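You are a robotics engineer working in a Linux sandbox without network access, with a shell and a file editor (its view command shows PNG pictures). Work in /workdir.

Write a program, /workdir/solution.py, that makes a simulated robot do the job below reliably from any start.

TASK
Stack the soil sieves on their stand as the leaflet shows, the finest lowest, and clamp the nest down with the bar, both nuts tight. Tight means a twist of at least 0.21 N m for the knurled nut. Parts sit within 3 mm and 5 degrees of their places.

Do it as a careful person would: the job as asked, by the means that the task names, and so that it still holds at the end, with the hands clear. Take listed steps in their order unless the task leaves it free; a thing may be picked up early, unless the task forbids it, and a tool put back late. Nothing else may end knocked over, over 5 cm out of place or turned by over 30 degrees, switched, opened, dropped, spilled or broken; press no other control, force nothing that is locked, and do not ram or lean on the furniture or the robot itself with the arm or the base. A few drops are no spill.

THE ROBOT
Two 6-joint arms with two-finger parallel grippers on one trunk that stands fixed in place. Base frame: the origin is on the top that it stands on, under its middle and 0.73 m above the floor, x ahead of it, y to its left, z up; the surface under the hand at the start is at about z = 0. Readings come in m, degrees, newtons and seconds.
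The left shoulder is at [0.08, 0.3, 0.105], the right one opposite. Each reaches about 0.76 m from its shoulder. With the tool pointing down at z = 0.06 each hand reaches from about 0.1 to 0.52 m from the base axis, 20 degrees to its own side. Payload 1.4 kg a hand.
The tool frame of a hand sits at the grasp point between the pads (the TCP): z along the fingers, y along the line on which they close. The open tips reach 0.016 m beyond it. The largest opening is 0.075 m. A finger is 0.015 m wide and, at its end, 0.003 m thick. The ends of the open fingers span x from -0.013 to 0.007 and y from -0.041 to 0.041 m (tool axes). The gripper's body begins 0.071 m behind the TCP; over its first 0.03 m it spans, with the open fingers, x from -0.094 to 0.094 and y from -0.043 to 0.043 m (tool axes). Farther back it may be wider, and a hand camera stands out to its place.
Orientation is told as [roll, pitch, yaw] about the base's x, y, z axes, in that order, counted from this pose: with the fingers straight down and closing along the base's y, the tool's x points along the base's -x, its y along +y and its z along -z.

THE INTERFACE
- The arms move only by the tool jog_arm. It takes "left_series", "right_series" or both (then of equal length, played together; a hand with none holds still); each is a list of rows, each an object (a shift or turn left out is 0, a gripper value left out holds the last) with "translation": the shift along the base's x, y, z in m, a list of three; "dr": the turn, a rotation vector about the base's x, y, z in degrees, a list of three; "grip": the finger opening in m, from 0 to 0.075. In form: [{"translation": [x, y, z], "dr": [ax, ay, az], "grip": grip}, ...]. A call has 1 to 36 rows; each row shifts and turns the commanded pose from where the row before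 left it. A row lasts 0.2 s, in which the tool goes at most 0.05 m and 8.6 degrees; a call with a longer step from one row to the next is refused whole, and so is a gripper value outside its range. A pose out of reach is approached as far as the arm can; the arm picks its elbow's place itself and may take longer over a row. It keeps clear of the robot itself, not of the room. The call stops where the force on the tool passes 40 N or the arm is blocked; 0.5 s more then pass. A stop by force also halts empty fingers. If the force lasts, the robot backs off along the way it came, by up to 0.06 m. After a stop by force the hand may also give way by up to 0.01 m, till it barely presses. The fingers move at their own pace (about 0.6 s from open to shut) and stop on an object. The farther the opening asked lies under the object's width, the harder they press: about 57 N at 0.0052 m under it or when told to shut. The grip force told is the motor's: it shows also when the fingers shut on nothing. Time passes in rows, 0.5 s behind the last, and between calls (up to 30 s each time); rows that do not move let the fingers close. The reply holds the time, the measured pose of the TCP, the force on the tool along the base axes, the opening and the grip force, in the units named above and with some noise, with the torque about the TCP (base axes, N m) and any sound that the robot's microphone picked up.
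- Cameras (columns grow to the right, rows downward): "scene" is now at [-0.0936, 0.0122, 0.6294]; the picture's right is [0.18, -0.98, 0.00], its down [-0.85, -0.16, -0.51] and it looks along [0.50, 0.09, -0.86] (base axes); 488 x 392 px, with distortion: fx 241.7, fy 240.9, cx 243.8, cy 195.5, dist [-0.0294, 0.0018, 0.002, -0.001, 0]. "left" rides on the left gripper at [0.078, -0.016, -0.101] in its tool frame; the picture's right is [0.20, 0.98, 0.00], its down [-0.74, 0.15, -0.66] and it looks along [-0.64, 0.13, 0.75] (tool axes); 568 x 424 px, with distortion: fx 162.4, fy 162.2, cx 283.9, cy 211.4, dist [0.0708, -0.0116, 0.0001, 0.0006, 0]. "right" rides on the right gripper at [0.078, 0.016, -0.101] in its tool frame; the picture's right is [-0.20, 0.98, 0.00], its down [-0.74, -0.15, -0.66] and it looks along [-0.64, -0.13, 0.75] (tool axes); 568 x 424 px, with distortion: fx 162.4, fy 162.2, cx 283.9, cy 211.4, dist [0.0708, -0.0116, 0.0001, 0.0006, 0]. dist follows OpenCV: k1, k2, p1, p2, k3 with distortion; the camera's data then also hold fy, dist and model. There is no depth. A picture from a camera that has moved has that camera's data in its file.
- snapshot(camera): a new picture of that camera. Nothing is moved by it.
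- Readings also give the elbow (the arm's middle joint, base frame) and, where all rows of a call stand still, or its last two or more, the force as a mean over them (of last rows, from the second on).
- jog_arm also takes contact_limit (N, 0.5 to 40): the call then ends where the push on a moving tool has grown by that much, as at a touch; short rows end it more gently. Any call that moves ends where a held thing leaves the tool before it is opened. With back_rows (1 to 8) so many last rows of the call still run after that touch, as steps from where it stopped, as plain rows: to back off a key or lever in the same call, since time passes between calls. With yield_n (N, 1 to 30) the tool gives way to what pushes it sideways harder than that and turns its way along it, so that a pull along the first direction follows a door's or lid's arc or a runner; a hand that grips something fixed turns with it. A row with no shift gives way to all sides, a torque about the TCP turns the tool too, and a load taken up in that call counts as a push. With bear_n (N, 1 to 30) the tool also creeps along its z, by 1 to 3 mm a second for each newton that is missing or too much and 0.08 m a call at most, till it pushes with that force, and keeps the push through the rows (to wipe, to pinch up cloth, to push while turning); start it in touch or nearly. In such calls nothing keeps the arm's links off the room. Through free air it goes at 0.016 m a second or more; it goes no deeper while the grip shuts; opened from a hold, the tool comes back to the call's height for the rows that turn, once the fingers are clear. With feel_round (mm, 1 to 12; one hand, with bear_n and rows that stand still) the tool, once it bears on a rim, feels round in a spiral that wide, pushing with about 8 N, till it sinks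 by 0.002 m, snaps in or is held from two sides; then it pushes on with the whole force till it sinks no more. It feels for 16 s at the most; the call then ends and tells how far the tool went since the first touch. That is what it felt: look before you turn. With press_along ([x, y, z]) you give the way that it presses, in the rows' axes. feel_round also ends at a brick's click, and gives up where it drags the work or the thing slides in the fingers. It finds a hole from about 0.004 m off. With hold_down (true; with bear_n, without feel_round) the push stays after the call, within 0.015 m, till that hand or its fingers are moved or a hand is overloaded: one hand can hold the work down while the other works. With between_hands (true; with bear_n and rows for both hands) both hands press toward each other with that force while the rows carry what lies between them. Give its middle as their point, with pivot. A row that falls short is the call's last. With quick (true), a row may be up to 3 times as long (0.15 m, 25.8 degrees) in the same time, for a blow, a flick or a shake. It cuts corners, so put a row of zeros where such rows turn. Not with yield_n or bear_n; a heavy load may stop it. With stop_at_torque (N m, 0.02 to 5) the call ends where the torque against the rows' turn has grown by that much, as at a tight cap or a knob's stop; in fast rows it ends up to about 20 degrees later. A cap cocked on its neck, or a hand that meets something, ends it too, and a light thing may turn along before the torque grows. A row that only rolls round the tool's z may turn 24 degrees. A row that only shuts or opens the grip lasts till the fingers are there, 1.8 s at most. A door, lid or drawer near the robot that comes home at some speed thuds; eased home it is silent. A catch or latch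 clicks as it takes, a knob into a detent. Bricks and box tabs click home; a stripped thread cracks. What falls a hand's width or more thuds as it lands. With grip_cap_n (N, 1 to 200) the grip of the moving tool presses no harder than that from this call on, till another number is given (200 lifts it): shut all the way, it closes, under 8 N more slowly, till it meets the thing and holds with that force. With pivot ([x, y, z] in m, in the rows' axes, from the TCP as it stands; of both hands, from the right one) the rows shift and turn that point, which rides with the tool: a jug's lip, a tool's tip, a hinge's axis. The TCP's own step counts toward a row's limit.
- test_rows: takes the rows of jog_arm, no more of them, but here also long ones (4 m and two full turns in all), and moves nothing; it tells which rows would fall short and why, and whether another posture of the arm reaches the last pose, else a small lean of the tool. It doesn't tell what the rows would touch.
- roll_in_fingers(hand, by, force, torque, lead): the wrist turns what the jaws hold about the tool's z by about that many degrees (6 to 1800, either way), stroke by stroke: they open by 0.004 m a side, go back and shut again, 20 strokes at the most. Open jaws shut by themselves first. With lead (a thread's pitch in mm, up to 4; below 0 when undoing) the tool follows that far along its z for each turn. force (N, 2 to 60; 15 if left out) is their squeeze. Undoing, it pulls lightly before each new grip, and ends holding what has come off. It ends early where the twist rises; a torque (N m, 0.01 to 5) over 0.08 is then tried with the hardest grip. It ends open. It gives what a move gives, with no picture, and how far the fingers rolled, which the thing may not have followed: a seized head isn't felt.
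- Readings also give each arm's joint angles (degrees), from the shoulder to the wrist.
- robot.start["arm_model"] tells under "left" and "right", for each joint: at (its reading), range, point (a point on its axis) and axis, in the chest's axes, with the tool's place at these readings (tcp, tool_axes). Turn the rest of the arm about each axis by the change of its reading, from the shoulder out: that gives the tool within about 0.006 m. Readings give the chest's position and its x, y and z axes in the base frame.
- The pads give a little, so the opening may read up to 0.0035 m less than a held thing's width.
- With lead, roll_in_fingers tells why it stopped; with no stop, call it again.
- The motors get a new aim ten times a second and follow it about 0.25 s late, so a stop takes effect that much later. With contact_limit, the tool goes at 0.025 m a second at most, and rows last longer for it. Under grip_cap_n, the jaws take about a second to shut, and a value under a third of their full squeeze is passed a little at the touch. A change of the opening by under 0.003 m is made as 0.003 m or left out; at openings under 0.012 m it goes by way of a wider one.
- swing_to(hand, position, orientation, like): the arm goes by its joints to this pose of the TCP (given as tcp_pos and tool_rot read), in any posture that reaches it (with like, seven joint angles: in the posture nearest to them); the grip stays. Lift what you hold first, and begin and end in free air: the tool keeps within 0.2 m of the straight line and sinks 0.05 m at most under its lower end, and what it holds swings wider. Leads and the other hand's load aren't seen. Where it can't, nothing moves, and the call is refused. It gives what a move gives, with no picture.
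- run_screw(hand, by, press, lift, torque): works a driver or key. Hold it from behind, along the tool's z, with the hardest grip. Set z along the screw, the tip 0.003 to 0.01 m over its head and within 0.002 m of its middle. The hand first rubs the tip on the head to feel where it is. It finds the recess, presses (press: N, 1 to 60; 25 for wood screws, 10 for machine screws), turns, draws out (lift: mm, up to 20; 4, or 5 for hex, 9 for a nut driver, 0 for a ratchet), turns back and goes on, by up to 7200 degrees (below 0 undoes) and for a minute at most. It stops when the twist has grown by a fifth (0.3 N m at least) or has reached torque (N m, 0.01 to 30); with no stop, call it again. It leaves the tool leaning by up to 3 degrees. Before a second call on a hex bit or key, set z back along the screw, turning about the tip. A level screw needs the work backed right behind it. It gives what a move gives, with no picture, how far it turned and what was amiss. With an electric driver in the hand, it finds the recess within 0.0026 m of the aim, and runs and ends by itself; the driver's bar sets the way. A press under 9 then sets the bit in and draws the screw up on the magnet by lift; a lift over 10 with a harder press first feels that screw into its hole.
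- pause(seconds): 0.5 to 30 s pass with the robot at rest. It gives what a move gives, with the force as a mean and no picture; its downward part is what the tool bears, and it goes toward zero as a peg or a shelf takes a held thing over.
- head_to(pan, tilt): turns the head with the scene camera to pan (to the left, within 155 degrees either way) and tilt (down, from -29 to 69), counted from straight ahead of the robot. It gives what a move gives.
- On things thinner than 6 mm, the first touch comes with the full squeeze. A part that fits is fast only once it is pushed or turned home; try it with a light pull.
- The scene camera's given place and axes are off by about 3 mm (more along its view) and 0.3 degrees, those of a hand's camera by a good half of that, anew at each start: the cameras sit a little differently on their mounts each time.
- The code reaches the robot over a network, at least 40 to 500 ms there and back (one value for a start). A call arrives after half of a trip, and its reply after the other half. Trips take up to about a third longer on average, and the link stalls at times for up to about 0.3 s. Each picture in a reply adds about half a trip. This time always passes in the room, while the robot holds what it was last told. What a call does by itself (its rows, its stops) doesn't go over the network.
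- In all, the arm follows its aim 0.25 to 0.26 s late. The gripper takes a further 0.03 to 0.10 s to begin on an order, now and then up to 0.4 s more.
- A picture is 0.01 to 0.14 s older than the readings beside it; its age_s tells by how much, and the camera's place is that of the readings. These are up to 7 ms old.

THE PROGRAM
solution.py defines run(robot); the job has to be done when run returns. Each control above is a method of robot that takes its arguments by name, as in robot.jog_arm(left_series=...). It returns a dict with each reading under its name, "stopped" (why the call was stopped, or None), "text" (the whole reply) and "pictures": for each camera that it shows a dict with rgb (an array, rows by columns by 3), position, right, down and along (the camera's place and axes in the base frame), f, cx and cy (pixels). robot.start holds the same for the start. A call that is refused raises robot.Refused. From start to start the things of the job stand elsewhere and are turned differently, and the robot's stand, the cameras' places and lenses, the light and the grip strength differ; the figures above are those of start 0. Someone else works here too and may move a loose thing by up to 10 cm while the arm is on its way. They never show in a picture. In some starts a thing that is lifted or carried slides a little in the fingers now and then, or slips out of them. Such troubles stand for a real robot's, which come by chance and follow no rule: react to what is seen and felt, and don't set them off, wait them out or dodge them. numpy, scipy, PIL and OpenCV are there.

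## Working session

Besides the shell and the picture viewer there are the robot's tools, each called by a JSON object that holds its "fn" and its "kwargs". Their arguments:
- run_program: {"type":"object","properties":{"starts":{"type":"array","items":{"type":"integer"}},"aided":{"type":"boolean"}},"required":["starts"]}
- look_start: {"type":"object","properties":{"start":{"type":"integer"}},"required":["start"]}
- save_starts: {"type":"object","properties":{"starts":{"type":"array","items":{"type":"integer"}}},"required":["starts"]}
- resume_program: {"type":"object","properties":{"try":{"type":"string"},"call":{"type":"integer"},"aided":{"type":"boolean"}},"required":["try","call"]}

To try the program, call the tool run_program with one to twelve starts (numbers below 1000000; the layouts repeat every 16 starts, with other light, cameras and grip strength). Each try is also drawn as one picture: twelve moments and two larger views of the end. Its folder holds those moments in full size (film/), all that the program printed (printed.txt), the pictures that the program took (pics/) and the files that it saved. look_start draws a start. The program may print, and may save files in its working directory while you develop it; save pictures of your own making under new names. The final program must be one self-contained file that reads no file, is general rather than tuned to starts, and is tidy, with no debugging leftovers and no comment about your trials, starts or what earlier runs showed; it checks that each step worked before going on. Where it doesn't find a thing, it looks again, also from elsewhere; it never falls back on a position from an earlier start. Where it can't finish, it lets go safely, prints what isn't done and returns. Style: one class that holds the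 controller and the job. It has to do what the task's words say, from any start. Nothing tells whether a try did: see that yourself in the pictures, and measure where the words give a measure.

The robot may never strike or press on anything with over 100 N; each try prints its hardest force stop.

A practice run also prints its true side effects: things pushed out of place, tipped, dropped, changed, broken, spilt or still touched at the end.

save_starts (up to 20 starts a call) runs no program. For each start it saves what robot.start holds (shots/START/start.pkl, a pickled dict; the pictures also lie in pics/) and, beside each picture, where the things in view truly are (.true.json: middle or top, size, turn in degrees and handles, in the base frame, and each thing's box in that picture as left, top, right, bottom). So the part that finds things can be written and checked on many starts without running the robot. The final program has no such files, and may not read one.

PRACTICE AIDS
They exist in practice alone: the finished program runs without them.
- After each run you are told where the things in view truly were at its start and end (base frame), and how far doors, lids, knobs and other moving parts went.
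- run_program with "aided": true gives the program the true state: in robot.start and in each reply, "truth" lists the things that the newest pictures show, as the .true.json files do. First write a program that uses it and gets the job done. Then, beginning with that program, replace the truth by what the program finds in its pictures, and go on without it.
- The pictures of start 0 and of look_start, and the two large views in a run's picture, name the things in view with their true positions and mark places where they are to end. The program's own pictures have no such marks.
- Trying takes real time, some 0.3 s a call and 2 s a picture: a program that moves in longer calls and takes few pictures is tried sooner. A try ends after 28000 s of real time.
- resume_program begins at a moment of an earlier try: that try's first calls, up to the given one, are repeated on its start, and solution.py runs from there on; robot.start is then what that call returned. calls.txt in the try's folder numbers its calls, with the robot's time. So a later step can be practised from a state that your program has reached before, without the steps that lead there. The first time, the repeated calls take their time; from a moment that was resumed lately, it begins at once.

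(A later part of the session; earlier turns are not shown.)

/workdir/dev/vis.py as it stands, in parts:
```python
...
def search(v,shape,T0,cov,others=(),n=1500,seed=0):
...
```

```bash
cd /workdir; cat > dev/brief.sh <<'EOF'
#!/bin/bash
# brief.sh run [start]
for d in /workdir/runs/$1_start${2:-*}; do echo "######## $d"; grep -E "Could not|MARK|NOT SEEN|SEAT|not as it|False|SKEW|ARC|stopped|Not done|Traceback|Error|sound|clamped" $d/out.txt | grep -v "MARK stroke" | cut -c1-${W:-200}; done
EOF
chmod +x dev/brief.sh; dev/brief.sh 026 9;  dev/brief.sh 026 14
```

```text
######## /workdir/runs/026_start9
  @19 r sight green False sc 0.31 ev 24 su 0.1 d [-0.3 -0.2 -0.5  0.  -0.   0. ] [ 0.276  -0.4493  0.      0.    ]
  @19 r sight green False sc 0.03 ev 195 su 0.7 d [ 5.9 -2.  -1.8  0.  -0.   0. ] [ 0.277 -0.299  0.     0.   ]
  @19 r sight green False sc 0.04 ev 131 su 0.0 d [ 0.2  0.3  0.2 -0.   0.   0. ] [ 0.286 -0.353  0.     0.   ]
== MARK find the parts 26 real 95 [([0.376, -0.019, 0.096], 0)]
   SEAT pan [ 0.1 -1.5  0.5]
== MARK fit the pan 50 real 130 [([0.376, -0.019, 0.096], 0), ([0.377, -0.021, 0.033], 0)]
   SEAT blue [1.2 0.5 0.4]
== MARK fit the blue 76 real 175 [([0.376, -0.019, 0.096], 0), ([0.377, -0.019, 0.059], 0)]
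   SEAT green [-0.2 -0.6  0.5]
== MARK fit the green 100 real 216 [([0.376, -0.019, 0.096], 0), ([0.377, -0.02, 0.087], 0)]
   SEAT yellow [ 0.4 -0.3  0. ]
== MARK fit the yellow 126 real 265 [([0.376, -0.019, 0.096], 0), ([0.377, -0.019, 0.115], 0)]
   SEAT red [ 0.5 -0.1  0. ]
== MARK fit the red 150 real 311 [([0.376, -0.019, 0.096], 0), ([0.377, -0.018, 0.143], 0)]
   SEAT lid [ 0.6 -0.1 -0.1]
== MARK fit the lid 179 real 382 [([0.376, -0.019, 0.096], 0), ([0.377, -0.018, 0.17], 0)]
   SEAT bar [-0.9 -0.5  0.3]
== MARK fit the bar 205 real 431 [([0.376, -0.019, 0.096], 0), ([0.377, -0.019, 0.172], 0)]
   SEAT nut 1 [ 0.3 -0.8 -0.1]
== MARK put on nut 1 229 real 492 [([0.376, -0.019, 0.096], 0)]
ARC right 40.0 -292.5 -375.0
== MARK run down nut 1 357 real 972 [([0.376, -0.019, 0.096], 0)]
   SEAT nut 2 [-0.  -0.4  0.1]
== MARK put on nut 2 382 real 1024 [([0.376, -0.019, 0.096], 0)]
ARC right 40.0 -262.5 -382.5
  #485 jog_ r 36 t890.0 [0.299, -0.037, 0.1966] F [3.3, 1.1, 3.4] T [0.22, 0.49, 0.18] w 0.0303 52.2 stopped in row 27 (right hand): the torque grew by the amount asked; t  {'stop_at_torque': 0.3}
   STROKE 77 z 0.1792 stopped in row 27 (right hand): the torque grew by the amount asked; the commanded pose is now the measured one
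== MARK run down nut 2 487 real 1680 [([0.377, -0.019, 0.096], 0)]
ARC right 36.0 -300.0 -360.0
  #514 jog_ r 21 t948.3 [0.4534, -0.0154, 0.1979] F [-6.8, -2.9, 0.2] T [0.14, -0.2, -0.05] w 0.0306 52.9 stopped in row 2 (right hand): the torque grew by the amount asked; th  {'stop_at_torque': 0.3
   STROKE 1 z 0.1801 stopped in row 2 (right hand): the torque grew by the amount asked; the commanded pose is now the measured one
== MARK tighten nut 1 516 real 1879 [([0.377, -0.019, 0.096], 0)]
The nest is stacked and clamped.
######## /workdir/runs/026_start14
  @4 s sight pan False sc 0.09 ev 33 su 1.0 d [ 4.9 -6.9  3.5  0.   0.1  0.2] [0.607 0.595 0.    0.   ]
  @4 s sight pan False sc 0.01 ev 44 su 0.0 d [ 1.2  0.5  0.1 -0.   0.  -0. ] [0.148 0.601 0.    0.   ]
  @4 s sight pan False sc 0.03 ev 47 su 0.0 d [-1.4 -0.4 -0.3  0.  -0.   0. ] [0.388 0.595 0.    0.   ]
  @4 s sight pan False sc 0.03 ev 53 su 0.0 d [-1.4  0.  -0.5  0.  -0.   0. ] [0.355 0.595 0.    0.   ]
  @4 s sight nut 2 False sc 0.18 ev 19 su 2.7 d [-8.4 -7.8  6.1  0.  -0.  -0. ] [ 0.13  -0.287  0.     0.   ]
  @4 s sight nut 2 False sc 0.31 ev 23 su 0.3 d [ 2.2 -2.6  2.1  0.   0.   0. ] [0.067 0.214 0.    0.   ]
  @4 s sight nut 2 False sc 0.27 ev 23 su 0.2 d [-2.9  0.4  0.   0.   0.   0. ] [ 0.07  -0.215  0.     0.   ]
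  @4 s sight nut 2 False sc 0.12 ev 16 su 0.8 d [-0.3  6.2 -4.3 -0.  -0.  -0.1] [0.118 0.286 0.    0.   ]
  @5 s sight pan False sc 0.10 ev 33 su 0.9 d [ 4.  -6.2  3.3  0.   0.   0.1] [0.613 0.595 0.    0.   ]
  @5 s sight pan False sc 0.03 ev 48 su 0.1 d [-1.7 -0.7 -0.1  0.  -0.   0. ] [0.379 0.595 0.    0.   ]
  @5 s sight pan False sc 0.11 ev 31 su 1.5 d [ 8.7  0.8  2.3 -0.   0.1  0. ] [0.643 0.616 0.    0.   ]
  @5 s sight pan False sc 0.01 ev 48 su 0.0 d [ 0.6 -0.2  0.3  0.   0.   0. ] [0.148 0.598 0.    0.   ]
  @7 s sight pan False sc 0.16 ev 19 su 0.2 d [ 3.2  0.5 -0.1 -0.   0.   0. ] [0.694 0.646 0.    0.   ]
  @7 s sight pan False sc 0.01 ev 42 su 0.2 d [ 3.   1.7 -0.6 -0.   0.  -0. ] [0.13  0.607 0.    0.   ]
  @7 s sight pan False sc 0.10 ev 15 su 1.3 d [-9.6  0.3 -0.2 -0.  -0.1 -0.1] [0.676 0.613 0.    0.   ]
  @7 s sight pan False sc 0.00 ev 30 su 0.0 d [ 0.  0.  0.  0. -0. -0.] [0.193 0.661 0.    0.   ]
  @11 s sight pan False sc 0.10 ev 33 su 0.7 d [-0.  -5.9  2.1  0.  -0.   0.1] [0.616 0.595 0.    0.   ]
  @11 s sight pan False sc 0.03 ev 48 su 0.1 d [-2.4  0.6 -1.   0.  -0.  -0. ] [0.379 0.595 0.    0.   ]
  @11 s sight pan False sc 0.08 ev 31 su 1.6 d [ 9.4 -1.9  3.4 -0.   0.1  0.1] [0.643 0.619 0.    0.   ]
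  @11 s sight pan False sc 0.01 ev 47 su 0.0 d [ 0.6 -0.3  0.4  0.   0.   0. ] [0.148 0.598 0.    0.   ]
  @15 l sight pan False sc 0.38 ev 34 su 1.3 d [-6.1  5.5  0.2 -3.1  1.6 -3.9] [ 0.499 -0.101  0.     0.   ]
  @15 l sight pan False sc 0.29 ev 25 su 0.1 d [ 6.9 -1.  -2.1  0.8  0.2  0.8] [ 0.505 -0.158  0.     0.   ]
  @15 l sight pan False sc 0.33 ev 66 su 6.9 d [-30.7  69.5  46.8  -7.2  -4.4   3.9] [0.49  0.043 0.    0.   ]
  @17 l sight pan False sc 0.12 ev 40 su 0.3 d [ 7.7 13.7 -3.5 -1.8  1.1  0.7] [0.568 0.577 0.    0.   ]
  @26 r sight pan False sc 0.08 ev 27 su 0.0 d [-1.8 -0.6 -0.6 -0.5  0.3 -0.6] [0.694 0.232 0.    0.   ]
  @30 r sight pan False sc 0.15 ev 16 su 0.0 d [ 0.1 -2.7  0.8 -0.4 -0.2 -0.5] [0.652 0.694 0.    0.   ]
  @30 r sight pan False sc 0.14 ev 18 su 0.1 d [ 1.4  1.  -2.6 -0.8 -0.1 -0.6] [0.643 0.649 0.    0.   ]
Could not find the parts yet: the pan is not to be found.
== MARK failed 37 real 123 [([0.331, -0.12, 0.096], 0)]
  @38 s sight pan False sc 0.09 ev 33 su 0.5 d [ 0.8 -5.1  2.4  0.   0.   0.1] [0.616 0.598 0.    0.   ]
  @38 s sight pan False sc 0.08 ev 31 su 1.7 d [ 7.7 -6.5  4.3  0.   0.1  0.1] [0.643 0.622 0.    0.   ]
  @38 s sight pan False sc 0.03 ev 48 su 0.0 d [-1.1  0.9 -0.7  0.  -0.  -0. ] [0.385 0.598 0.    0.   ]
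  @38 s sight pan False sc 0.03 ev 53 su 0.0 d [-1.1  0.9 -0.7  0.  -0.  -0. ] [0.352 0.598 0.    0.   ]
  @38 s sight nut 2 False sc 0.19 ev 14 su 3.0 d [ -1.  -10.9   7.5  -0.   -0.   -0. ] [ 0.13  -0.287  0.     0.   ]
  @38 s sight nut 2 False sc 0.33 ev 23 su 0.2 d [ 1.5 -2.1  1.6  0.  -0.   0. ] [0.067 0.214 0.    0.   ]
  @38 s sight nut 2 False sc 0.33 ev 20 su 0.8 d [ 3.2  4.9 -3.7 -0.   0.   0. ] [ 0.025 -0.305  0.     0.   ]
  @38 s sight nut 2 False sc 0.28 ev 23 su 0.2 d [-3.1 -1.5  1.2  0.   0.   0. ] [ 0.067 -0.215  0.     0.   ]
  @39 s sight pan False sc 0.11 ev 33 su 0.7 d [ 2.6 -5.6  3.   0.   0.   0.1] [0.619 0.598 0.    0.   ]
  @39 s sight pan False sc 0.06 ev 29 su 1.4 d [ 6.6 -5.9  3.9  0.   0.   0.1] [0.595 0.589 0.    0.   ]
  @39 s sight pan False sc 0.10 ev 31 su 1.1 d [ 6.2 -5.1  3.4  0.   0.   0.1] [0.646 0.622 0.    0.   ]
  @39 s sight pan False sc 0.03 ev 48 su 0.0 d [-0.1  0.8 -0.5  0.  -0.  -0. ] [0.382 0.598 0.    0.   ]
  @41 s sight pan False sc 0.02 ev 40 su 0.2 d [ 2.7  1.4 -0.7 -0.   0.  -0. ] [0.13  0.601 0.    0.   ]
  @41 s sight pan False sc 0.19 ev 17 su 1.0 d [-8.  -0.4  0.1  0.  -0.  -0.1] [0.691 0.631 0.    0.   ]
  @41 s sight pan False sc 0.00 ev 32 su 0.0 d [ 0.  0.  0.  0. -0. -0.] [0.184 0.652 0.    0.   ]
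  @41 s sight pan False sc 0.00 ev 14 su 0.0 d [ 0.  0.  0.  0. -0. -0.] [0.706 0.685 0.    0.   ]
  @45 s sight pan False sc 0.11 ev 33 su 0.4 d [ 1.5 -4.   2.1  0.   0.   0.1] [0.619 0.598 0.    0.   ]
  @45 s sight pan False sc 0.06 ev 31 su 1.3 d [ 6.6 -5.6  3.8  0.   0.   0.1] [0.595 0.589 0.    0.   ]
  @45 s sight pan False sc 0.09 ev 30 su 0.9 d [ 4.  -5.6  3.2  0.   0.   0.1] [0.646 0.622 0.    0.   ]
  @45 s sight pan False sc 0.03 ev 48 su 0.2 d [-3.3  1.  -1.2  0.  -0.  -0. ] [0.385 0.595 0.    0.   ]
  @49 l sight pan False sc 0.06 ev 144 su 0.3 d [-2.2  0.2 -5.4 -0.4  0.1  0.6] [0.217 0.169 0.    0.   ]
  @49 l sight pan False sc 0.05 ev 130 su 4.7 d [ 56.5 -11.2  -2.1  -0.4   3.4   6.5] [0.16  0.151 0.    0.   ]
  @49 l sight pan False sc 0.15 ev 47 su 12.3 d [-73.4  89.7  17.4  -5.4  -1.9 -12.7] [-0.002  0.172  0.     0.   ]
  @49 l sight pan False sc 0.33 ev 82 su 14.4 d [ -1.4 -78.4 -67.8   9.3  -3.8   3.4] [0.187 0.16  0.    0.   ]
  @60 r sight pan False sc 0.03 ev 26 su 0.0 d [-0.9 -3.3 -2.5  0.3 -0.1  0. ] [ 0.697 -0.398  0.     0.   ]
  @60 r sight pan False sc 0.25 ev 12 su 0.1 d [-12.8  -5.7   1.1   0.4  -1.1   0.5] [0.697 0.232 0.    0.   ]
  @66 r sight pan False sc 0.03 ev 186 su 1.6 d [17.1 10.7 28.1 -4.   1.6  2.1] [ 0.169 -0.515  0.     0.   ]
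  @70 s sight nut 2 False sc 0.30 ev 23 su 0.1 d [ 1.4 -1.8  1.4  0.  -0.   0. ] [0.067 0.214 0.    0.   ]
  @70 s sight nut 2 False sc 0.27 ev 23 su 0.3 d [-3.4 -1.6  1.3  0.   0.   0. ] [ 0.067 -0.215  0.     0.   ]
  @70 s sight nut 2 False sc 0.05 ev 18 su 0.0 d [ 1.  -0.2  0.1 -0.  -0.  -0. ] [ 0.121 -0.278  0.     0.   ]
  @70 s sight nut 2 False sc 0.33 ev 19 su 1.3 d [-5.4  5.4 -4.4 -0.  -0.  -0. ] [0.025 0.304 0.    0.   ]
  @72 s sight nut 2 False sc 0.26 ev 19 su 1.2 d [-8.1  1.1 -0.   0.   0.   0.1] [ 0.076 -0.278  0.     0.   ]
  @72 s sight nut 2 False sc 0.12 ev 20 su 0.5 d [-4.5 -1.6  1.7  0.   0.   0. ] [ 0.127 -0.287  0.     0.   ]
  @72 s sight nut 2 False sc 0.21 ev 18 su 0.1 d [-2.5  0.9 -0.5  0.   0.   0. ] [ 0.037 -0.218  0.     0.   ]
  @72 s sight nut 2 False sc 0.34 ev 23 su 0.1 d [ 2.1 -0.8  0.6  0.  -0.   0. ] [0.067 0.211 0.    0.   ]
  @74 s sight nut 2 False sc 0.29 ev 18 su 1.3 d [ 8.6  1.8 -0.3  0.  -0.  -0.1] [0.076 0.277 0.    0.   ]
  @74 s sight nut 2 False sc 0.21 ev 18 su 0.1 d [ 1.7  1.1 -0.7  0.  -0.  -0. ] [0.037 0.217 0.    0.   ]
  @74 s sight nut 2 False sc 0.23 ev 19 su 0.4 d [-1.  -3.8  2.6  0.  -0.  -0. ] [ 0.028 -0.308  0.     0.   ]
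  @74 s sight nut 2 False sc 0.04 ev 17 su 0.2 d [ 0.4 -2.4  1.9  0.   0.   0. ] [0.118 0.289 0.    0.   ]
  @76 s sight nut 2 False sc 0.29 ev 23 su 0.3 d [-3.3 -2.   1.6  0.   0.   0. ] [ 0.067 -0.215  0.     0.   ]
  @76 s sight nut 2 False sc 0.09 ev 18 su 0.2 d [ 2.2  2.3 -1.7 -0.   0.   0. ] [ 0.121 -0.278  0.     0.   ]
  @76 s sight nut 2 False sc 0.29 ev 23 su 0.1 d [ 1.4 -2.   1.5  0.  -0.   0. ] [0.067 0.214 0.    0.   ]
  @76 s sight nut 2 False sc 0.25 ev 20 su 0.2 d [ 3.5 -0.9  0.5  0.  -0.  -0. ] [ 0.031 -0.314  0.     0.   ]
  @78 l sight nut 2 False sc 0.25 ev 21 su 0.5 d [19.1 18.2 15.8 -1.1  2.3 -1.6] [ 0.004 -0.026  0.     0.   ]
  @78 l sight nut 2 False sc 0.25 ev 27 su 0.0 d [-0.6 -5.1 -0.7  0.6 -0.  -0.3] [0.691 0.091 0.    0.   ]
  @78 l sight nut 2 False sc 0.10 ev 29 su 0.0 d [-1.5 -2.  -0.7  0.4 -0.1 -0.1] [0.688 0.169 0.    0.   ]
  @78 l sight nut 2 False sc 0.18 ev 30 su 0.0 d [ 0.2 -1.1  0.9  0.4 -0.2  0.3] [0.628 0.115 0.    0.   ]
  @83 l sight stand False sc 0.54 ev 76 su 30.4 d [-48.9 -36.6 -14.5   5.3  -3.3  -0. ] [  0.3252  -0.1191   0.     173.2634]
  @85 l sight yellow False sc 0.74 ev 97 su 26.5 d [ 7.6  9.4 -0.9  1.3 -1.4  0.6] [0.2844 0.0547 0.     0.    ]
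  @87 l sight stand False sc 0.84 ev 309 su 40.7 d [-15.    4.6   0.4  -0.9  -3.3  -0.4] [  0.3246  -0.119    0.     172.8001]
  @89 l sight stand False sc 0.49 ev 299 su 31.0 d [ -9.2 -10.8  -4.    0.1  -2.5   2.6] [  0.3246  -0.119    0.     172.8001]
  @91 l sight stand False sc 0.82 ev 314 su 73.3 d [-22.5   6.1  -6.4  -0.   -4.3  -0.5] [  0.3246  -0.119    0.     172.8001]
  @100 r sight yellow False sc 0.74 ev 238 su 27.7 d [-8.2 -0.9 -8.2  0.2  0.4  0.1] [0.2979 0.0587 0.     0.    ]
== MARK find the parts 103 real 276 [([0.331, -0.12, 0.096], 0)]
   SEAT pan [-0.3 -0.8  0.3]
== MARK fit the pan 128 real 313 [([0.331, -0.12, 0.096], 0), ([0.331, -0.121, 0.033], 0)]
  @142 l sight stand False sc 0.68 ev 323 su 81.4 d [  8.1   1.6 -14.6   2.4  -3.9   2.4] [  0.3256  -0.1199   0.     173.0929]
the stand is not as it was
  @144 l sight stand False sc 0.37 ev 334 su 23.6 d [ 9.3 -1.7 -7.7  1.7 -1.1  1. ] [  0.3256  -0.1199   0.     173.0929]
the stand is not as it was
  @146 l sight stand False sc 0.44 ev 329 su 46.1 d [  9.7  -0.1 -10.1   2.3  -2.2   1.9] [  0.3256  -0.1199   0.     173.0929]
the stand is not as it was
  @148 l sight stand False sc 0.50 ev 326 su 52.3 d [  8.8   1.1 -11.4   1.6  -3.1   1.5] [  0.3256  -0.1199   0.     173.0929]
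the stand is not as it was
  @150 l sight stand False sc 0.36 ev 338 su 20.7 d [ 9.8 -4.2 -5.3  2.  -0.4  1.2] [  0.3256  -0.1199   0.     173.0929]
the stand is not as it was
  @152 l sight stand False sc 0.39 ev 335 su 27.4 d [ 9.8  0.2 -7.   1.8 -1.1  1.3] [  0.3256  -0.1199   0.     173.0929]
the stand is not as it was
  @154 l sight stand False sc 0.38 ev 333 su 24.4 d [ 9.1  1.2 -7.5  1.6 -1.2  1. ] [  0.3256  -0.1199   0.     173.0929]
the stand is not as it was
  @156 l sight stand False sc 0.38 ev 338 su 20.8 d [ 9.4  0.8 -6.4  1.5 -0.8  0.8] [  0.3256  -0.1199   0.     173.0929]
the stand is not as it was
  @158 l sight stand False sc 0.38 ev 338 su 20.0 d [ 8.9  0.3 -6.8  1.4 -0.9  0.7] [  0.3256  -0.1199   0.     173.0929]
the stand is not as it was
  @160 l sight stand False sc 0.37 ev 338 su 19.5 d [ 9.1  0.1 -6.4  1.4 -0.8  0.8] [  0.3256  -0.1199   0.     173.0929]
the stand is not as it was
  @162 l sight stand False sc 0.39 ev 335 su 25.1 d [ 9.9 -1.4 -6.9  1.9 -1.   1.1] [  0.3256  -0.1199   0.     173.0929]
the stand is not as it was
  @164 l sight stand False sc 0.38 ev 331 su 27.2 d [ 9.9 -5.3 -6.9  2.2 -1.   1.5] [  0.3256  -0.1199   0.     173.0929]
the stand is not as it was
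  @166 l sight stand False sc 0.39 ev 335 su 27.0 d [ 9.1 -0.2 -8.4  1.9 -1.2  1.2] [  0.3256  -0.1199   0.     173.0929]
the stand is not as it was
  @168 l sight stand False sc 0.35 ev 335 su 25.7 d [10.3 -5.4 -6.9  2.2 -0.5  1.3] [  0.3256  -0.1199   0.     173.0929]
the stand is not as it was
  @170 l sight stand False sc 0.39 ev 338 su 26.2 d [ 9.9 -0.6 -7.5  1.9 -0.9  1.1] [  0.3256  -0.1199   0.     173.0929]
the stand is not as it was
  @172 l sight stand False sc 0.39 ev 339 su 26.4 d [10.1 -1.8 -7.1  2.  -0.9  1.2] [  0.3256  -0.1199   0.     173.0929]
the stand is not as it was
  @174 l sight stand False sc 0.35 ev 332 su 29.0 d [10.5 -4.2 -8.2  2.3 -0.6  1.4] [  0.3256  -0.1199   0.     173.0929]
the stand is not as it was
  @176 l sight stand False sc 0.37 ev 334 su 29.3 d [11.1 -6.  -6.7  2.5 -0.5  1.5] [  0.3256  -0.1199   0.     173.0929]
the stand is not as it was
  @178 l sight stand False sc 0.37 ev 336 su 25.7 d [10.  -7.4 -6.5  2.2 -0.7  1.4] [  0.3256  -0.1199   0.     173.0929]
the stand is not as it was
  @180 l sight stand False sc 0.36 ev 334 su 28.4 d [10.8 -4.6 -7.7  2.  -0.9  1.3] [  0.3256  -0.1199   0.     173.0929]
the stand is not as it was
  @182 l sight stand False sc 0.28 ev 340 su 21.1 d [11.  -1.7 -4.3  0.6 -0.5  1.5] [  0.3256  -0.1199   0.     173.0929]
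the stand is not as it was
Could not fit the blue yet: the blue does not go into its seat.
== MARK failed 182 real 426 [([0.331, -0.12, 0.096], 0)]
  @186 l sight stand False sc 0.66 ev 309 su 60.0 d [  9.2   0.7 -12.    1.9  -3.3   1.8] [  0.3256  -0.1199   0.     173.0929]
the stand is not as it was
  @188 l sight stand False sc 0.64 ev 293 su 58.9 d [  8.2   1.1 -12.3   1.8  -3.4   1.7] [  0.3256  -0.1199   0.     173.0929]
the stand is not as it was
  @190 l sight stand False sc 0.63 ev 299 su 54.9 d [  7.7   1.2 -12.    1.8  -3.3   1.5] [  0.3256  -0.1199   0.     173.0929]
the stand is not as it was
  @192 l sight stand False sc 0.60 ev 305 su 56.5 d [  7.2   1.  -12.3   1.8  -3.4   1.6] [  0.3256  -0.1199   0.     173.0929]
the stand is not as it was
  @194 l sight stand False sc 0.61 ev 308 su 56.1 d [  6.9   1.3 -12.3   1.8  -3.4   1.6] [  0.3256  -0.1199   0.     173.0929]
the stand is not as it was
  @196 l sight stand False sc 0.62 ev 322 su 63.2 d [  7.3   2.2 -12.3   2.   -3.6   1.8] [  0.3256  -0.1199   0.     173.0929]
the stand is not as it was
  @198 l sight stand False sc 0.60 ev 319 su 52.3 d [  7.    1.6 -11.3   1.8  -3.3   1.4] [  0.3256  -0.1199   0.     173.0929]
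the stand is not as it was
  @200 l sight stand False sc 0.61 ev 292 su 46.6 d [  6.8   1.8 -10.8   1.7  -3.1   1.2] [  0.3256  -0.1199   0.     173.0929]
the stand is not as it was
  @202 l sight stand False sc 0.60 ev 298 su 46.6 d [  6.8   1.7 -10.8   1.7  -3.1   1.1] [  0.3256  -0.1199   0.     173.0929]
the stand is not as it was
  @204 l sight stand False sc 0.58 ev 318 su 46.0 d [  6.6   2.6 -10.7   1.6  -3.2   1.1] [  0.3256  -0.1199   0.     173.0929]
the stand is not as it was
  @206 l sight stand False sc 0.58 ev 313 su 46.3 d [  6.5   2.3 -10.6   1.7  -3.2   1.1] [  0.3256  -0.1199   0.     173.0929]
the stand is not as it was
  @208 l sight stand False sc 0.61 ev 318 su 53.7 d [  6.1   2.2 -11.3   2.   -3.4   1.5] [  0.3256  -0.1199   0.     173.0929]
the stand is not as it was
  @210 l sight stand False sc 0.61 ev 312 su 45.9 d [  6.1   2.1 -10.5   1.7  -3.2   1.1] [  0.3256  -0.1199   0.     173.0929]
the stand is not as it was
  @212 l sight stand False sc 0.59 ev 321 su 48.4 d [  5.7   2.9 -10.9   1.8  -3.3   1.2] [  0.3256  -0.1199   0.     173.0929]
the stand is not as it was
  @214 l sight stand False sc 0.61 ev 322 su 47.5 d [  5.8   2.7 -10.6   1.9  -3.3   1.2] [  0.3256  -0.1199   0.     173.0929]
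the stand is not as it was
  @216 l sight stand False sc 0.64 ev 319 su 55.6 d [  5.7   3.3 -11.2   2.1  -3.5   1.5] [  0.3256  -0.1199   0.     173.0929]
the stand is not as it was
  @218 l sight stand False sc 0.59 ev 321 su 46.1 d [  5.4   2.8 -10.3   1.8  -3.3   1.1] [  0.3256  -0.1199   0.     173.0929]
the stand is not as it was
Could not fit the blue yet: the blue does not go into its seat.
== MARK failed 218 real 500 [([0.331, -0.12, 0.096], 0)]
  @222 l sight stand False sc 0.47 ev 274 su 34.1 d [  8.4   6.6 -10.3   1.4  -1.    0.5] [  0.3256  -0.1199   0.     173.0929]
the stand is not as it was
  @224 l sight stand False sc 0.49 ev 295 su 36.8 d [  7.6   5.  -12.3   1.6  -1.2   0.6] [  0.3256  -0.1199   0.     173.0929]
the stand is not as it was
  @226 l sight stand False sc 0.26 ev 349 su 18.3 d [ 8.  -1.6 -1.2  0.1 -1.   1.5] [  0.3256  -0.1199   0.     173.0929]
the stand is not as it was
  @228 l sight stand False sc 0.31 ev 345 su 23.8 d [  5.5   2.6 -11.1   0.6  -0.1   0.7] [  0.3256  -0.1199   0.     173.0929]
the stand is not as it was
  @230 l sight stand False sc 0.47 ev 355 su 41.2 d [  5.8   3.2 -13.9   1.8  -1.9   0.9] [  0.3256  -0.1199   0.     173.0929]
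the stand is not as it was
  @232 l sight stand False sc 0.39 ev 363 su 42.3 d [  5.4   2.  -13.7   1.9  -2.2   1.1] [  0.3256  -0.1199   0.     173.0929]
the stand is not as it was
  @234 l sight stand False sc 0.39 ev 366 su 41.2 d [  5.6   1.6 -13.5   1.9  -2.    1.1] [  0.3256  -0.1199   0.     173.0929]
the stand is not as it was
  @236 l sight stand False sc 0.30 ev 369 su 19.4 d [ 6.6  1.1 -8.2  1.1 -0.6  0.9] [  0.3256  -0.1199   0.     173.0929]
the stand is not as it was
  @238 l sight stand False sc 0.37 ev 361 su 48.6 d [  5.1   1.1 -12.9   1.   -3.1   1.1] [  0.3256  -0.1199   0.     173.0929]
the stand is not as it was
  @240 l sight stand False sc 0.31 ev 361 su 26.4 d [ 5.3 -3.2 -9.9  2.  -1.4  1. ] [  0.3256  -0.1199   0.     173.0929]
the stand is not as it was
  @242 l sight stand False sc 0.32 ev 363 su 36.4 d [  6.4  -0.2 -11.5   1.1  -2.1   1.3] [  0.3256  -0.1199   0.     173.0929]
the stand is not as it was
  @244 l sight stand False sc 0.37 ev 364 su 40.3 d [  6.    1.1 -11.5   0.9  -2.6   1. ] [  0.3256  -0.1199   0.     173.0929]
the stand is not as it was
  @246 l sight stand False sc 0.33 ev 366 su 36.1 d [  5.8  -0.5 -11.8   1.6  -2.1   0.6] [  0.3256  -0.1199   0.     173.0929]
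the stand is not as it was
  @248 l sight stand False sc 0.30 ev 367 su 28.3 d [  6.4  -0.6 -10.3   1.1   0.5  -0.3] [  0.3256  -0.1199   0.     173.0929]
the stand is not as it was
  @250 l sight stand False sc 0.33 ev 367 su 28.4 d [  6.9   1.5 -10.4   1.3   0.    1.3] [  0.3256  -0.1199   0.     173.0929]
the stand is not as it was
Could not fit the blue yet: the blue does not go into its seat.
== MARK failed 250 real 568 [([0.331, -0.12, 0.096], 0)]
  @254 l sight stand False sc 0.30 ev 326 su 15.8 d [ 5.8 -7.  -5.5  1.7  0.7  0.7] [  0.3256  -0.1199   0.     173.0929]
the stand is not as it was
  @256 l sight stand False sc 0.43 ev 368 su 50.3 d [  7.3   1.1 -11.4   1.4  -3.2   1.1] [  0.3256  -0.1199   0.     173.0929]
the stand is not as it was
  @258 l sight stand False sc 0.33 ev 378 su 20.7 d [ 7.1  2.7 -8.8  1.4 -0.2  0.4] [  0.3256  -0.1199   0.     173.0929]
the stand is not as it was
  @260 l sight stand False sc 0.36 ev 375 su 27.8 d [  6.7   2.8 -10.5   1.6  -1.4   0.9] [  0.3256  -0.1199   0.     173.0929]
the stand is not as it was
  @262 l sight stand False sc 0.41 ev 370 su 43.9 d [  7.3   3.4 -12.3   2.   -2.4   1. ] [  0.3256  -0.1199   0.     173.0929]
the stand is not as it was
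  @264 l sight stand False sc 0.35 ev 370 su 29.6 d [  5.8   4.6 -10.6   0.7  -2.1  -0.1] [  0.3256  -0.1199   0.     173.0929]
the stand is not as it was
  @266 l sight stand False sc 0.30 ev 368 su 35.0 d [  7.6   1.  -11.5   0.6  -1.9   1.5] [  0.3256  -0.1199   0.     173.0929]
the stand is not as it was
  @268 l sight stand False sc 0.40 ev 374 su 42.8 d [  7.8   3.  -11.9   1.9  -2.2   1.3] [  0.3256  -0.1199   0.     173.0929]
the stand is not as it was
  @270 l sight stand False sc 0.29 ev 374 su 26.8 d [  7.1  -0.  -10.7   0.8  -1.4   0.4] [  0.3256  -0.1199   0.     173.0929]
the stand is not as it was
  @272 l sight stand False sc 0.32 ev 379 su 27.8 d [ 8.2 -0.8 -9.2  1.1 -1.4  0.3] [  0.3256  -0.1199   0.     173.0929]
the stand is not as it was
  @274 l sight stand False sc 0.28 ev 375 su 17.6 d [ 5.4  0.1 -7.3  1.4 -1.4  0.6] [  0.3256  -0.1199   0.     173.0929]
the stand is not as it was
  @276 l sight stand False sc 0.43 ev 370 su 58.4 d [  7.6   0.8 -12.6   1.5  -3.4   1.2] [  0.3256  -0.1199   0.     173.0929]
the stand is not as it was
  @278 l sight stand False sc 0.35 ev 373 su 31.4 d [ 5.  -0.3 -8.6  1.4 -2.6  0.7] [  0.3256  -0.1199   0.     173.0929]
the stand is not as it was
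  @280 l sight stand False sc 0.34 ev 375 su 23.6 d [ 7.7  1.8 -9.3  1.6 -0.2  0.6] [  0.3256  -0.1199   0.     173.0929]
the stand is not as it was
  @282 l sight stand False sc 0.34 ev 375 su 29.2 d [ 8.5 -0.5 -9.8  1.3 -1.4  0.4] [  0.3256  -0.1199   0.     173.0929]
the stand is not as it was
  @284 l sight stand False sc 0.31 ev 364 su 30.5 d [  9.   -0.6 -11.2   0.3  -0.4   1.1] [  0.3256  -0.1199   0.     173.0929]
the stand is not as it was
Could not fit the blue yet: the blue does not go into its seat.
== MARK failed 284 real 638 [([0.331, -0.12, 0.096], 0)]
  @288 l sight stand False sc 0.34 ev 359 su 22.7 d [ 8.  -1.8 -8.8  1.8 -0.1  0.2] [  0.3256  -0.1199   0.     173.0929]
the stand is not as it was
  @290 l sight stand False sc 0.32 ev 357 su 15.8 d [ 6.4 -5.  -6.3  1.6  0.1  0.1] [  0.3256  -0.1199   0.     173.0929]
the stand is not as it was
  @292 l sight stand False sc 0.37 ev 359 su 29.8 d [ 6.7 -2.5 -9.1  1.9 -1.9  1.1] [  0.3256  -0.1199   0.     173.0929]
the stand is not as it was
  @294 l sight stand False sc 0.39 ev 367 su 36.3 d [  6.9  -1.2 -11.    1.6  -2.3   0.8] [  0.3256  -0.1199   0.     173.0929]
the stand is not as it was
  @296 l sight stand False sc 0.35 ev 372 su 24.3 d [ 7.5  1.5 -8.4  1.8 -1.   0.9] [  0.3256  -0.1199   0.     173.0929]
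the stand is not as it was
  @298 l sight stand False sc 0.35 ev 376 su 24.3 d [ 7.   1.5 -9.1  1.8 -1.   1. ] [  0.3256  -0.1199   0.     173.0929]
the stand is not as it was
  @300 l sight stand False sc 0.34 ev 374 su 23.7 d [ 7.3  1.6 -8.9  1.7 -0.9  1. ] [  0.3256  -0.1199   0.     173.0929]
the stand is not as it was
  @302 l sight stand False sc 0.34 ev 371 su 20.3 d [ 8.2  2.2 -7.3  1.4 -0.5  0.6] [  0.3256  -0.1199   0.     173.0929]
the stand is not as it was
  @304 l sight stand False sc 0.34 ev 372 su 24.0 d [ 8.8  2.1 -7.5  1.6 -0.7  0.8] [  0.3256  -0.1199   0.     173.0929]
the stand is not as it was
  @306 l sight stand False sc 0.30 ev 369 su 18.3 d [ 7.5 -4.3 -7.   1.6 -0.6  0.7] [  0.3256  -0.1199   0.     173.0929]
the stand is not as it was
  @308 l sight stand False sc 0.31 ev 368 su 18.6 d [ 7.9 -5.2 -6.6  1.7  0.1  0.6] [  0.3256  -0.1199   0.     173.0929]
the stand is not as it was
  @310 l sight stand False sc 0.31 ev 374 su 25.3 d [ 9.   0.3 -7.5  1.8 -0.5  1.1] [  0.3256  -0.1199   0.     173.0929]
the stand is not as it was
  @312 l sight stand False sc 0.35 ev 375 su 32.5 d [  7.8   2.1 -10.3   1.8  -1.6   1.2] [  0.3256  -0.1199   0.     173.0929]
the stand is not as it was
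  @314 l sight stand False sc 0.34 ev 372 su 30.3 d [ 8.8 -2.8 -8.4  1.8 -1.6  1.2] [  0.3256  -0.1199   0.     173.0929]
the stand is not as it was
  @316 l sight stand False sc 0.32 ev 374 su 24.1 d [ 8.5  0.9 -8.4  1.7 -0.4  0.9] [  0.3256  -0.1199   0.     173.0929]
the stand is not as it was
  @318 l sight stand False sc 0.31 ev 377 su 21.9 d [ 7.9  0.8 -8.8  1.5 -0.5  0.7] [  0.3256  -0.1199   0.     173.0929]
the stand is not as it was
Could not fit the blue yet: the blue does not go into its seat.
== MARK failed 318 real 698 [([0.331, -0.12, 0.096], 0)]
  @322 l sight stand False sc 0.39 ev 314 su 27.9 d [ 8.1 -3.6 -8.5  1.3 -1.7  1.6] [  0.3256  -0.1199   0.     173.0929]
the stand is not as it was
  @324 l sight stand False sc 0.50 ev 327 su 50.3 d [  8.4   1.1 -12.    1.6  -3.    1.3] [  0.3256  -0.1199   0.     173.0929]
the stand is not as it was
  @326 l sight stand False sc 0.46 ev 330 su 42.6 d [  8.8   1.  -10.9   1.3  -2.6   1. ] [  0.3256  -0.1199   0.     173.0929]
the stand is not as it was
  @328 l sight stand False sc 0.56 ev 325 su 58.1 d [  8.4   0.7 -12.2   1.8  -3.3   1.7] [  0.3256  -0.1199   0.     173.0929]
the stand is not as it was
  @330 l sight stand False sc 0.36 ev 333 su 19.9 d [ 9.5 -3.  -6.2  1.8 -0.5  0.9] [  0.3256  -0.1199   0.     173.0929]
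the stand is not as it was
  @332 l sight stand False sc 0.36 ev 333 su 21.7 d [10.3 -4.2 -5.6  1.9 -0.5  1. ] [  0.3256  -0.1199   0.     173.0929]
the stand is not as it was
  @334 l sight stand False sc 0.35 ev 331 su 23.2 d [ 9.8 -3.4 -6.7  2.  -0.7  1.1] [  0.3256  -0.1199   0.     173.0929]
the stand is not as it was
  @336 l sight stand False sc 0.36 ev 333 su 24.2 d [ 9.6 -3.9 -7.1  2.3 -0.4  1.2] [  0.3256  -0.1199   0.     173.0929]
the stand is not as it was
  @338 l sight stand False sc 0.37 ev 335 su 20.7 d [ 9.4 -5.  -5.8  2.1 -0.4  0.9] [  0.3256  -0.1199   0.     173.0929]
the stand is not as it was
  @340 l sight stand False sc 0.36 ev 333 su 22.9 d [ 9.4 -4.5 -6.7  2.2 -0.4  1.1] [  0.3256  -0.1199   0.     173.0929]
the stand is not as it was
  @342 l sight stand False sc 0.35 ev 335 su 22.1 d [ 9.7 -5.7 -6.   2.  -0.6  0.8] [  0.3256  -0.1199   0.     173.0929]
the stand is not as it was
  @344 l sight stand False sc 0.27 ev 339 su 17.3 d [ 8.6 -3.8 -6.3  0.4 -0.6  1. ] [  0.3256  -0.1199   0.     173.0929]
the stand is not as it was
  @346 l sight stand False sc 0.28 ev 336 su 18.0 d [ 8.2 -4.5 -6.7  1.  -0.8  0.7] [  0.3256  -0.1199   0.     173.0929]
the stand is not as it was
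  @348 l sight stand False sc 0.39 ev 331 su 23.5 d [ 9.8  0.2 -5.9  1.6 -1.   1.1] [  0.3256  -0.1199   0.     173.0929]
the stand is not as it was
  @350 l sight stand False sc 0.39 ev 358 su 27.9 d [ 9.1  1.8 -7.6  1.5 -1.4  1.3] [  0.3256  -0.1199   0.     173.0929]
the stand is not as it was
  @352 l sight stand False sc 0.36 ev 355 su 23.2 d [10.1  1.1 -5.7  1.2 -1.   1.2] [  0.3256  -0.1199   0.     173.0929]
the stand is not as it was
  @354 l sight stand False sc 0.40 ev 348 su 24.6 d [ 9.8  1.5 -6.4  0.9 -1.3  1. ] [  0.3256  -0.1199   0.     173.0929]
the stand is not as it was
  @356 l sight stand False sc 0.39 ev 349 su 25.8 d [10.3  1.  -6.6  0.9 -1.3  1.1] [  0.3256  -0.1199   0.     173.0929]
the stand is not as it was
Could not fit the blue yet: the blue does not go into its seat.
== MARK failed 356 real 773 [([0.331, -0.12, 0.096], 0)]
Not done: fit the blue, fit the green, fit the yellow, fit the red, fit the lid, fit the bar, put on nut 1, run down nut 1, put on nut 2, run down nut 2, tighten nut 1, tighten nut 2
blue False [0.1796 0.2566 0.    ] 0.0 [0.0017 0.0015 0.     0.    ]
```

View /workdir/runs/026_start9/film.png

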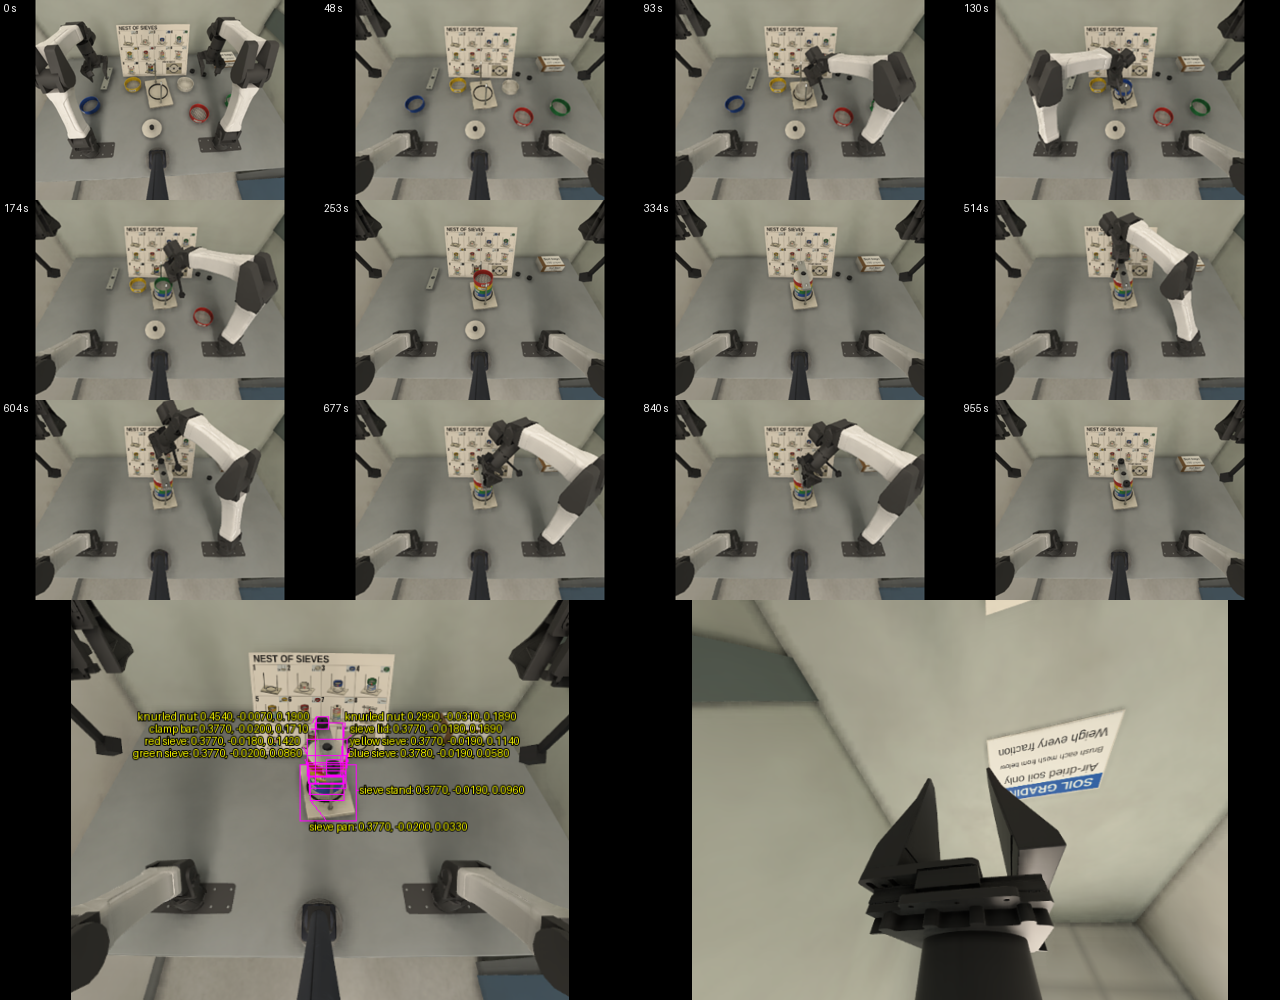

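```bash
cd /workdir; cat > dev/brief.sh <<'EOF'
#!/bin/bash
# brief.sh run [start]
for d in /workdir/runs/$1_start${2:-*}; do echo "######## $d"; python3 - $d <<'PY'
import sys,re
f=[];n=0
def flush():
    global f
    if f: print('    false x%d:'%len(f),' | '.join(f[:3]));f=[]
for l in open(sys.argv[1]+'/out.txt'):
    l=l.rstrip()
    m=re.match(r'  (@\d+ \w \w+ .*?) False (sc \S+ ev \S+ su \S+)?',l)
    if m: f.append(m[1]+' '+(m[2] or ''));continue
    if 'MARK' in l and 'stroke' not in l: flush();print(' ',re.sub(r' \[.*','',l[8:]),end=';\n' if 'failed' in l else ';');continue
    if re.search('Could not|NOT SEEN|SKEW|stopped|Not done|Traceback|Error|sound|clamped',l) and 'STROKE' not in l: flush();print('\n  !',re.sub(r'\[[^\]]*\] F.*w ','',l)[:170])
PY
done
EOF
dev/brief.sh 026 7;  dev/brief.sh 026 3
```

```text
######## /workdir/runs/026_start7
  find the parts 26 real 102;  fit the pan 50 real 140;  fit the blue 79 real 186;  fit the green 104 real 229;  fit the yellow 129 real 274;  fit the red 154 real 321;  fit the lid 181 real 375;
  ! SKEW 35 2.2590323506383148 left [[ 0.5892  0.5736 -0.569   0.0041]

  !   #221 jog_ l 13 t380.9 13 (left hand): the force on the tool changed by as muc  {'contact_limit': 20}
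    false x2: @233 l sight stand sc 0.29 ev 297 su 6.7 | @233 l sight bar sc 0.29 ev 122 su 1.9

  ! NOT SEEN after release
  fit the bar 233 real 508;    false x13: @246 l sight stand sc 0.40 ev 220 su 9.6 | @248 l sight stand sc 0.34 ev 227 su 8.7 | @250 l sight stand sc 0.31 ev 231 su 6.5

  ! Could not put on nut 1 yet: the nut 1 does not go into its seat.
  failed 270 real 598;
    false x13: @274 l sight stand sc 0.38 ev 222 su 8.5 | @276 l sight stand sc 0.37 ev 226 su 8.8 | @278 l sight stand sc 0.32 ev 232 su 8.5

  ! Could not put on nut 1 yet: the nut 1 does not go into its seat.
  failed 298 real 667;
    false x13: @302 l sight stand sc 0.37 ev 223 su 7.7 | @304 l sight stand sc 0.37 ev 228 su 10.4 | @306 l sight stand sc 0.35 ev 230 su 9.0

  ! Could not put on nut 1 yet: the nut 1 does not go into its seat.
  failed 326 real 733;
    false x13: @330 l sight stand sc 0.39 ev 221 su 7.6 | @332 l sight stand sc 0.38 ev 229 su 8.3 | @334 l sight stand sc 0.34 ev 232 su 9.7

  ! Could not put on nut 1 yet: the nut 1 does not go into its seat.
  failed 354 real 797;
    false x13: @358 l sight stand sc 0.37 ev 221 su 7.0 | @360 l sight stand sc 0.35 ev 229 su 8.2 | @362 l sight stand sc 0.32 ev 229 su 9.7

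  ! Could not put on nut 1 yet: the nut 1 does not go into its seat.
  failed 382 real 866;
    false x13: @386 l sight stand sc 0.38 ev 222 su 7.8 | @388 l sight stand sc 0.38 ev 230 su 8.8 | @390 l sight stand sc 0.34 ev 230 su 9.4

  ! Could not put on nut 1 yet: the nut 1 does not go into its seat.
  failed 410 real 933;

  ! Not done: put on nut 1, run down nut 1, put on nut 2, run down nut 2, tighten nut 1, tighten nut 2
######## /workdir/runs/026_start3
  find the parts 26 real 98;  fit the pan 53 real 138;  fit the blue 84 real 183;  fit the green 112 real 228;  fit the yellow 141 real 279;  fit the red 165 real 321;  fit the lid 190 real 377;  fit the bar 236 real 476;
  !   #249 jog_ r 23 t397.6 7 (right hand): the held thing left the tool; the comma

  ! Could not put on nut 1 yet: the right arm was stopped: stopped in row 7 (right hand): the held thing left the tool; the commanded pose is now the measured one.
  failed 249 real 498;
    false x12: @253 s sight nut 1 sc 0.39 ev 22 su 0.1 | @253 s sight nut 1 sc 0.41 ev 17 su 0.8 | @253 s sight nut 1 sc 0.27 ev 24 su 0.3

  ! Could not put on nut 1 yet: the nut 1 was not where it had been.
  failed 260 real 516;
    false x45: @263 s sight nut 1 sc 0.42 ev 22 su 0.1 | @263 s sight nut 1 sc 0.37 ev 18 su 0.9 | @263 s sight nut 1 sc 0.25 ev 24 su 0.3

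  ! Could not put on nut 1 yet: the nut 1 was not where it had been.
  failed 290 real 580;
    false x12: @293 s sight nut 1 sc 0.40 ev 22 su 0.1 | @293 s sight nut 1 sc 0.29 ev 24 su 0.4 | @293 s sight nut 1 sc 0.35 ev 21 su 0.0

  ! Could not put on nut 1 yet: the nut 1 was not where it had been.
  failed 300 real 598;
    false x15: @303 s sight nut 1 sc 0.41 ev 22 su 0.1 | @303 s sight nut 1 sc 0.32 ev 21 su 0.1 | @303 s sight nut 1 sc 0.28 ev 24 su 0.4

  ! Could not put on nut 1 yet: the nut 1 is out of reach.
  failed 309 real 616;
    false x5: @310 s sight nut 1 sc 0.42 ev 18 su 0.1 | @310 s sight nut 1 sc 0.28 ev 24 su 0.2 | @310 s sight nut 1 sc 0.41 ev 20 su 0.5

  ! Could not put on nut 1 yet: the nut 1 is out of reach.
  failed 310 real 626;

  ! Not done: put on nut 1, run down nut 1, put on nut 2, run down nut 2, tighten nut 1, tighten nut 2
```

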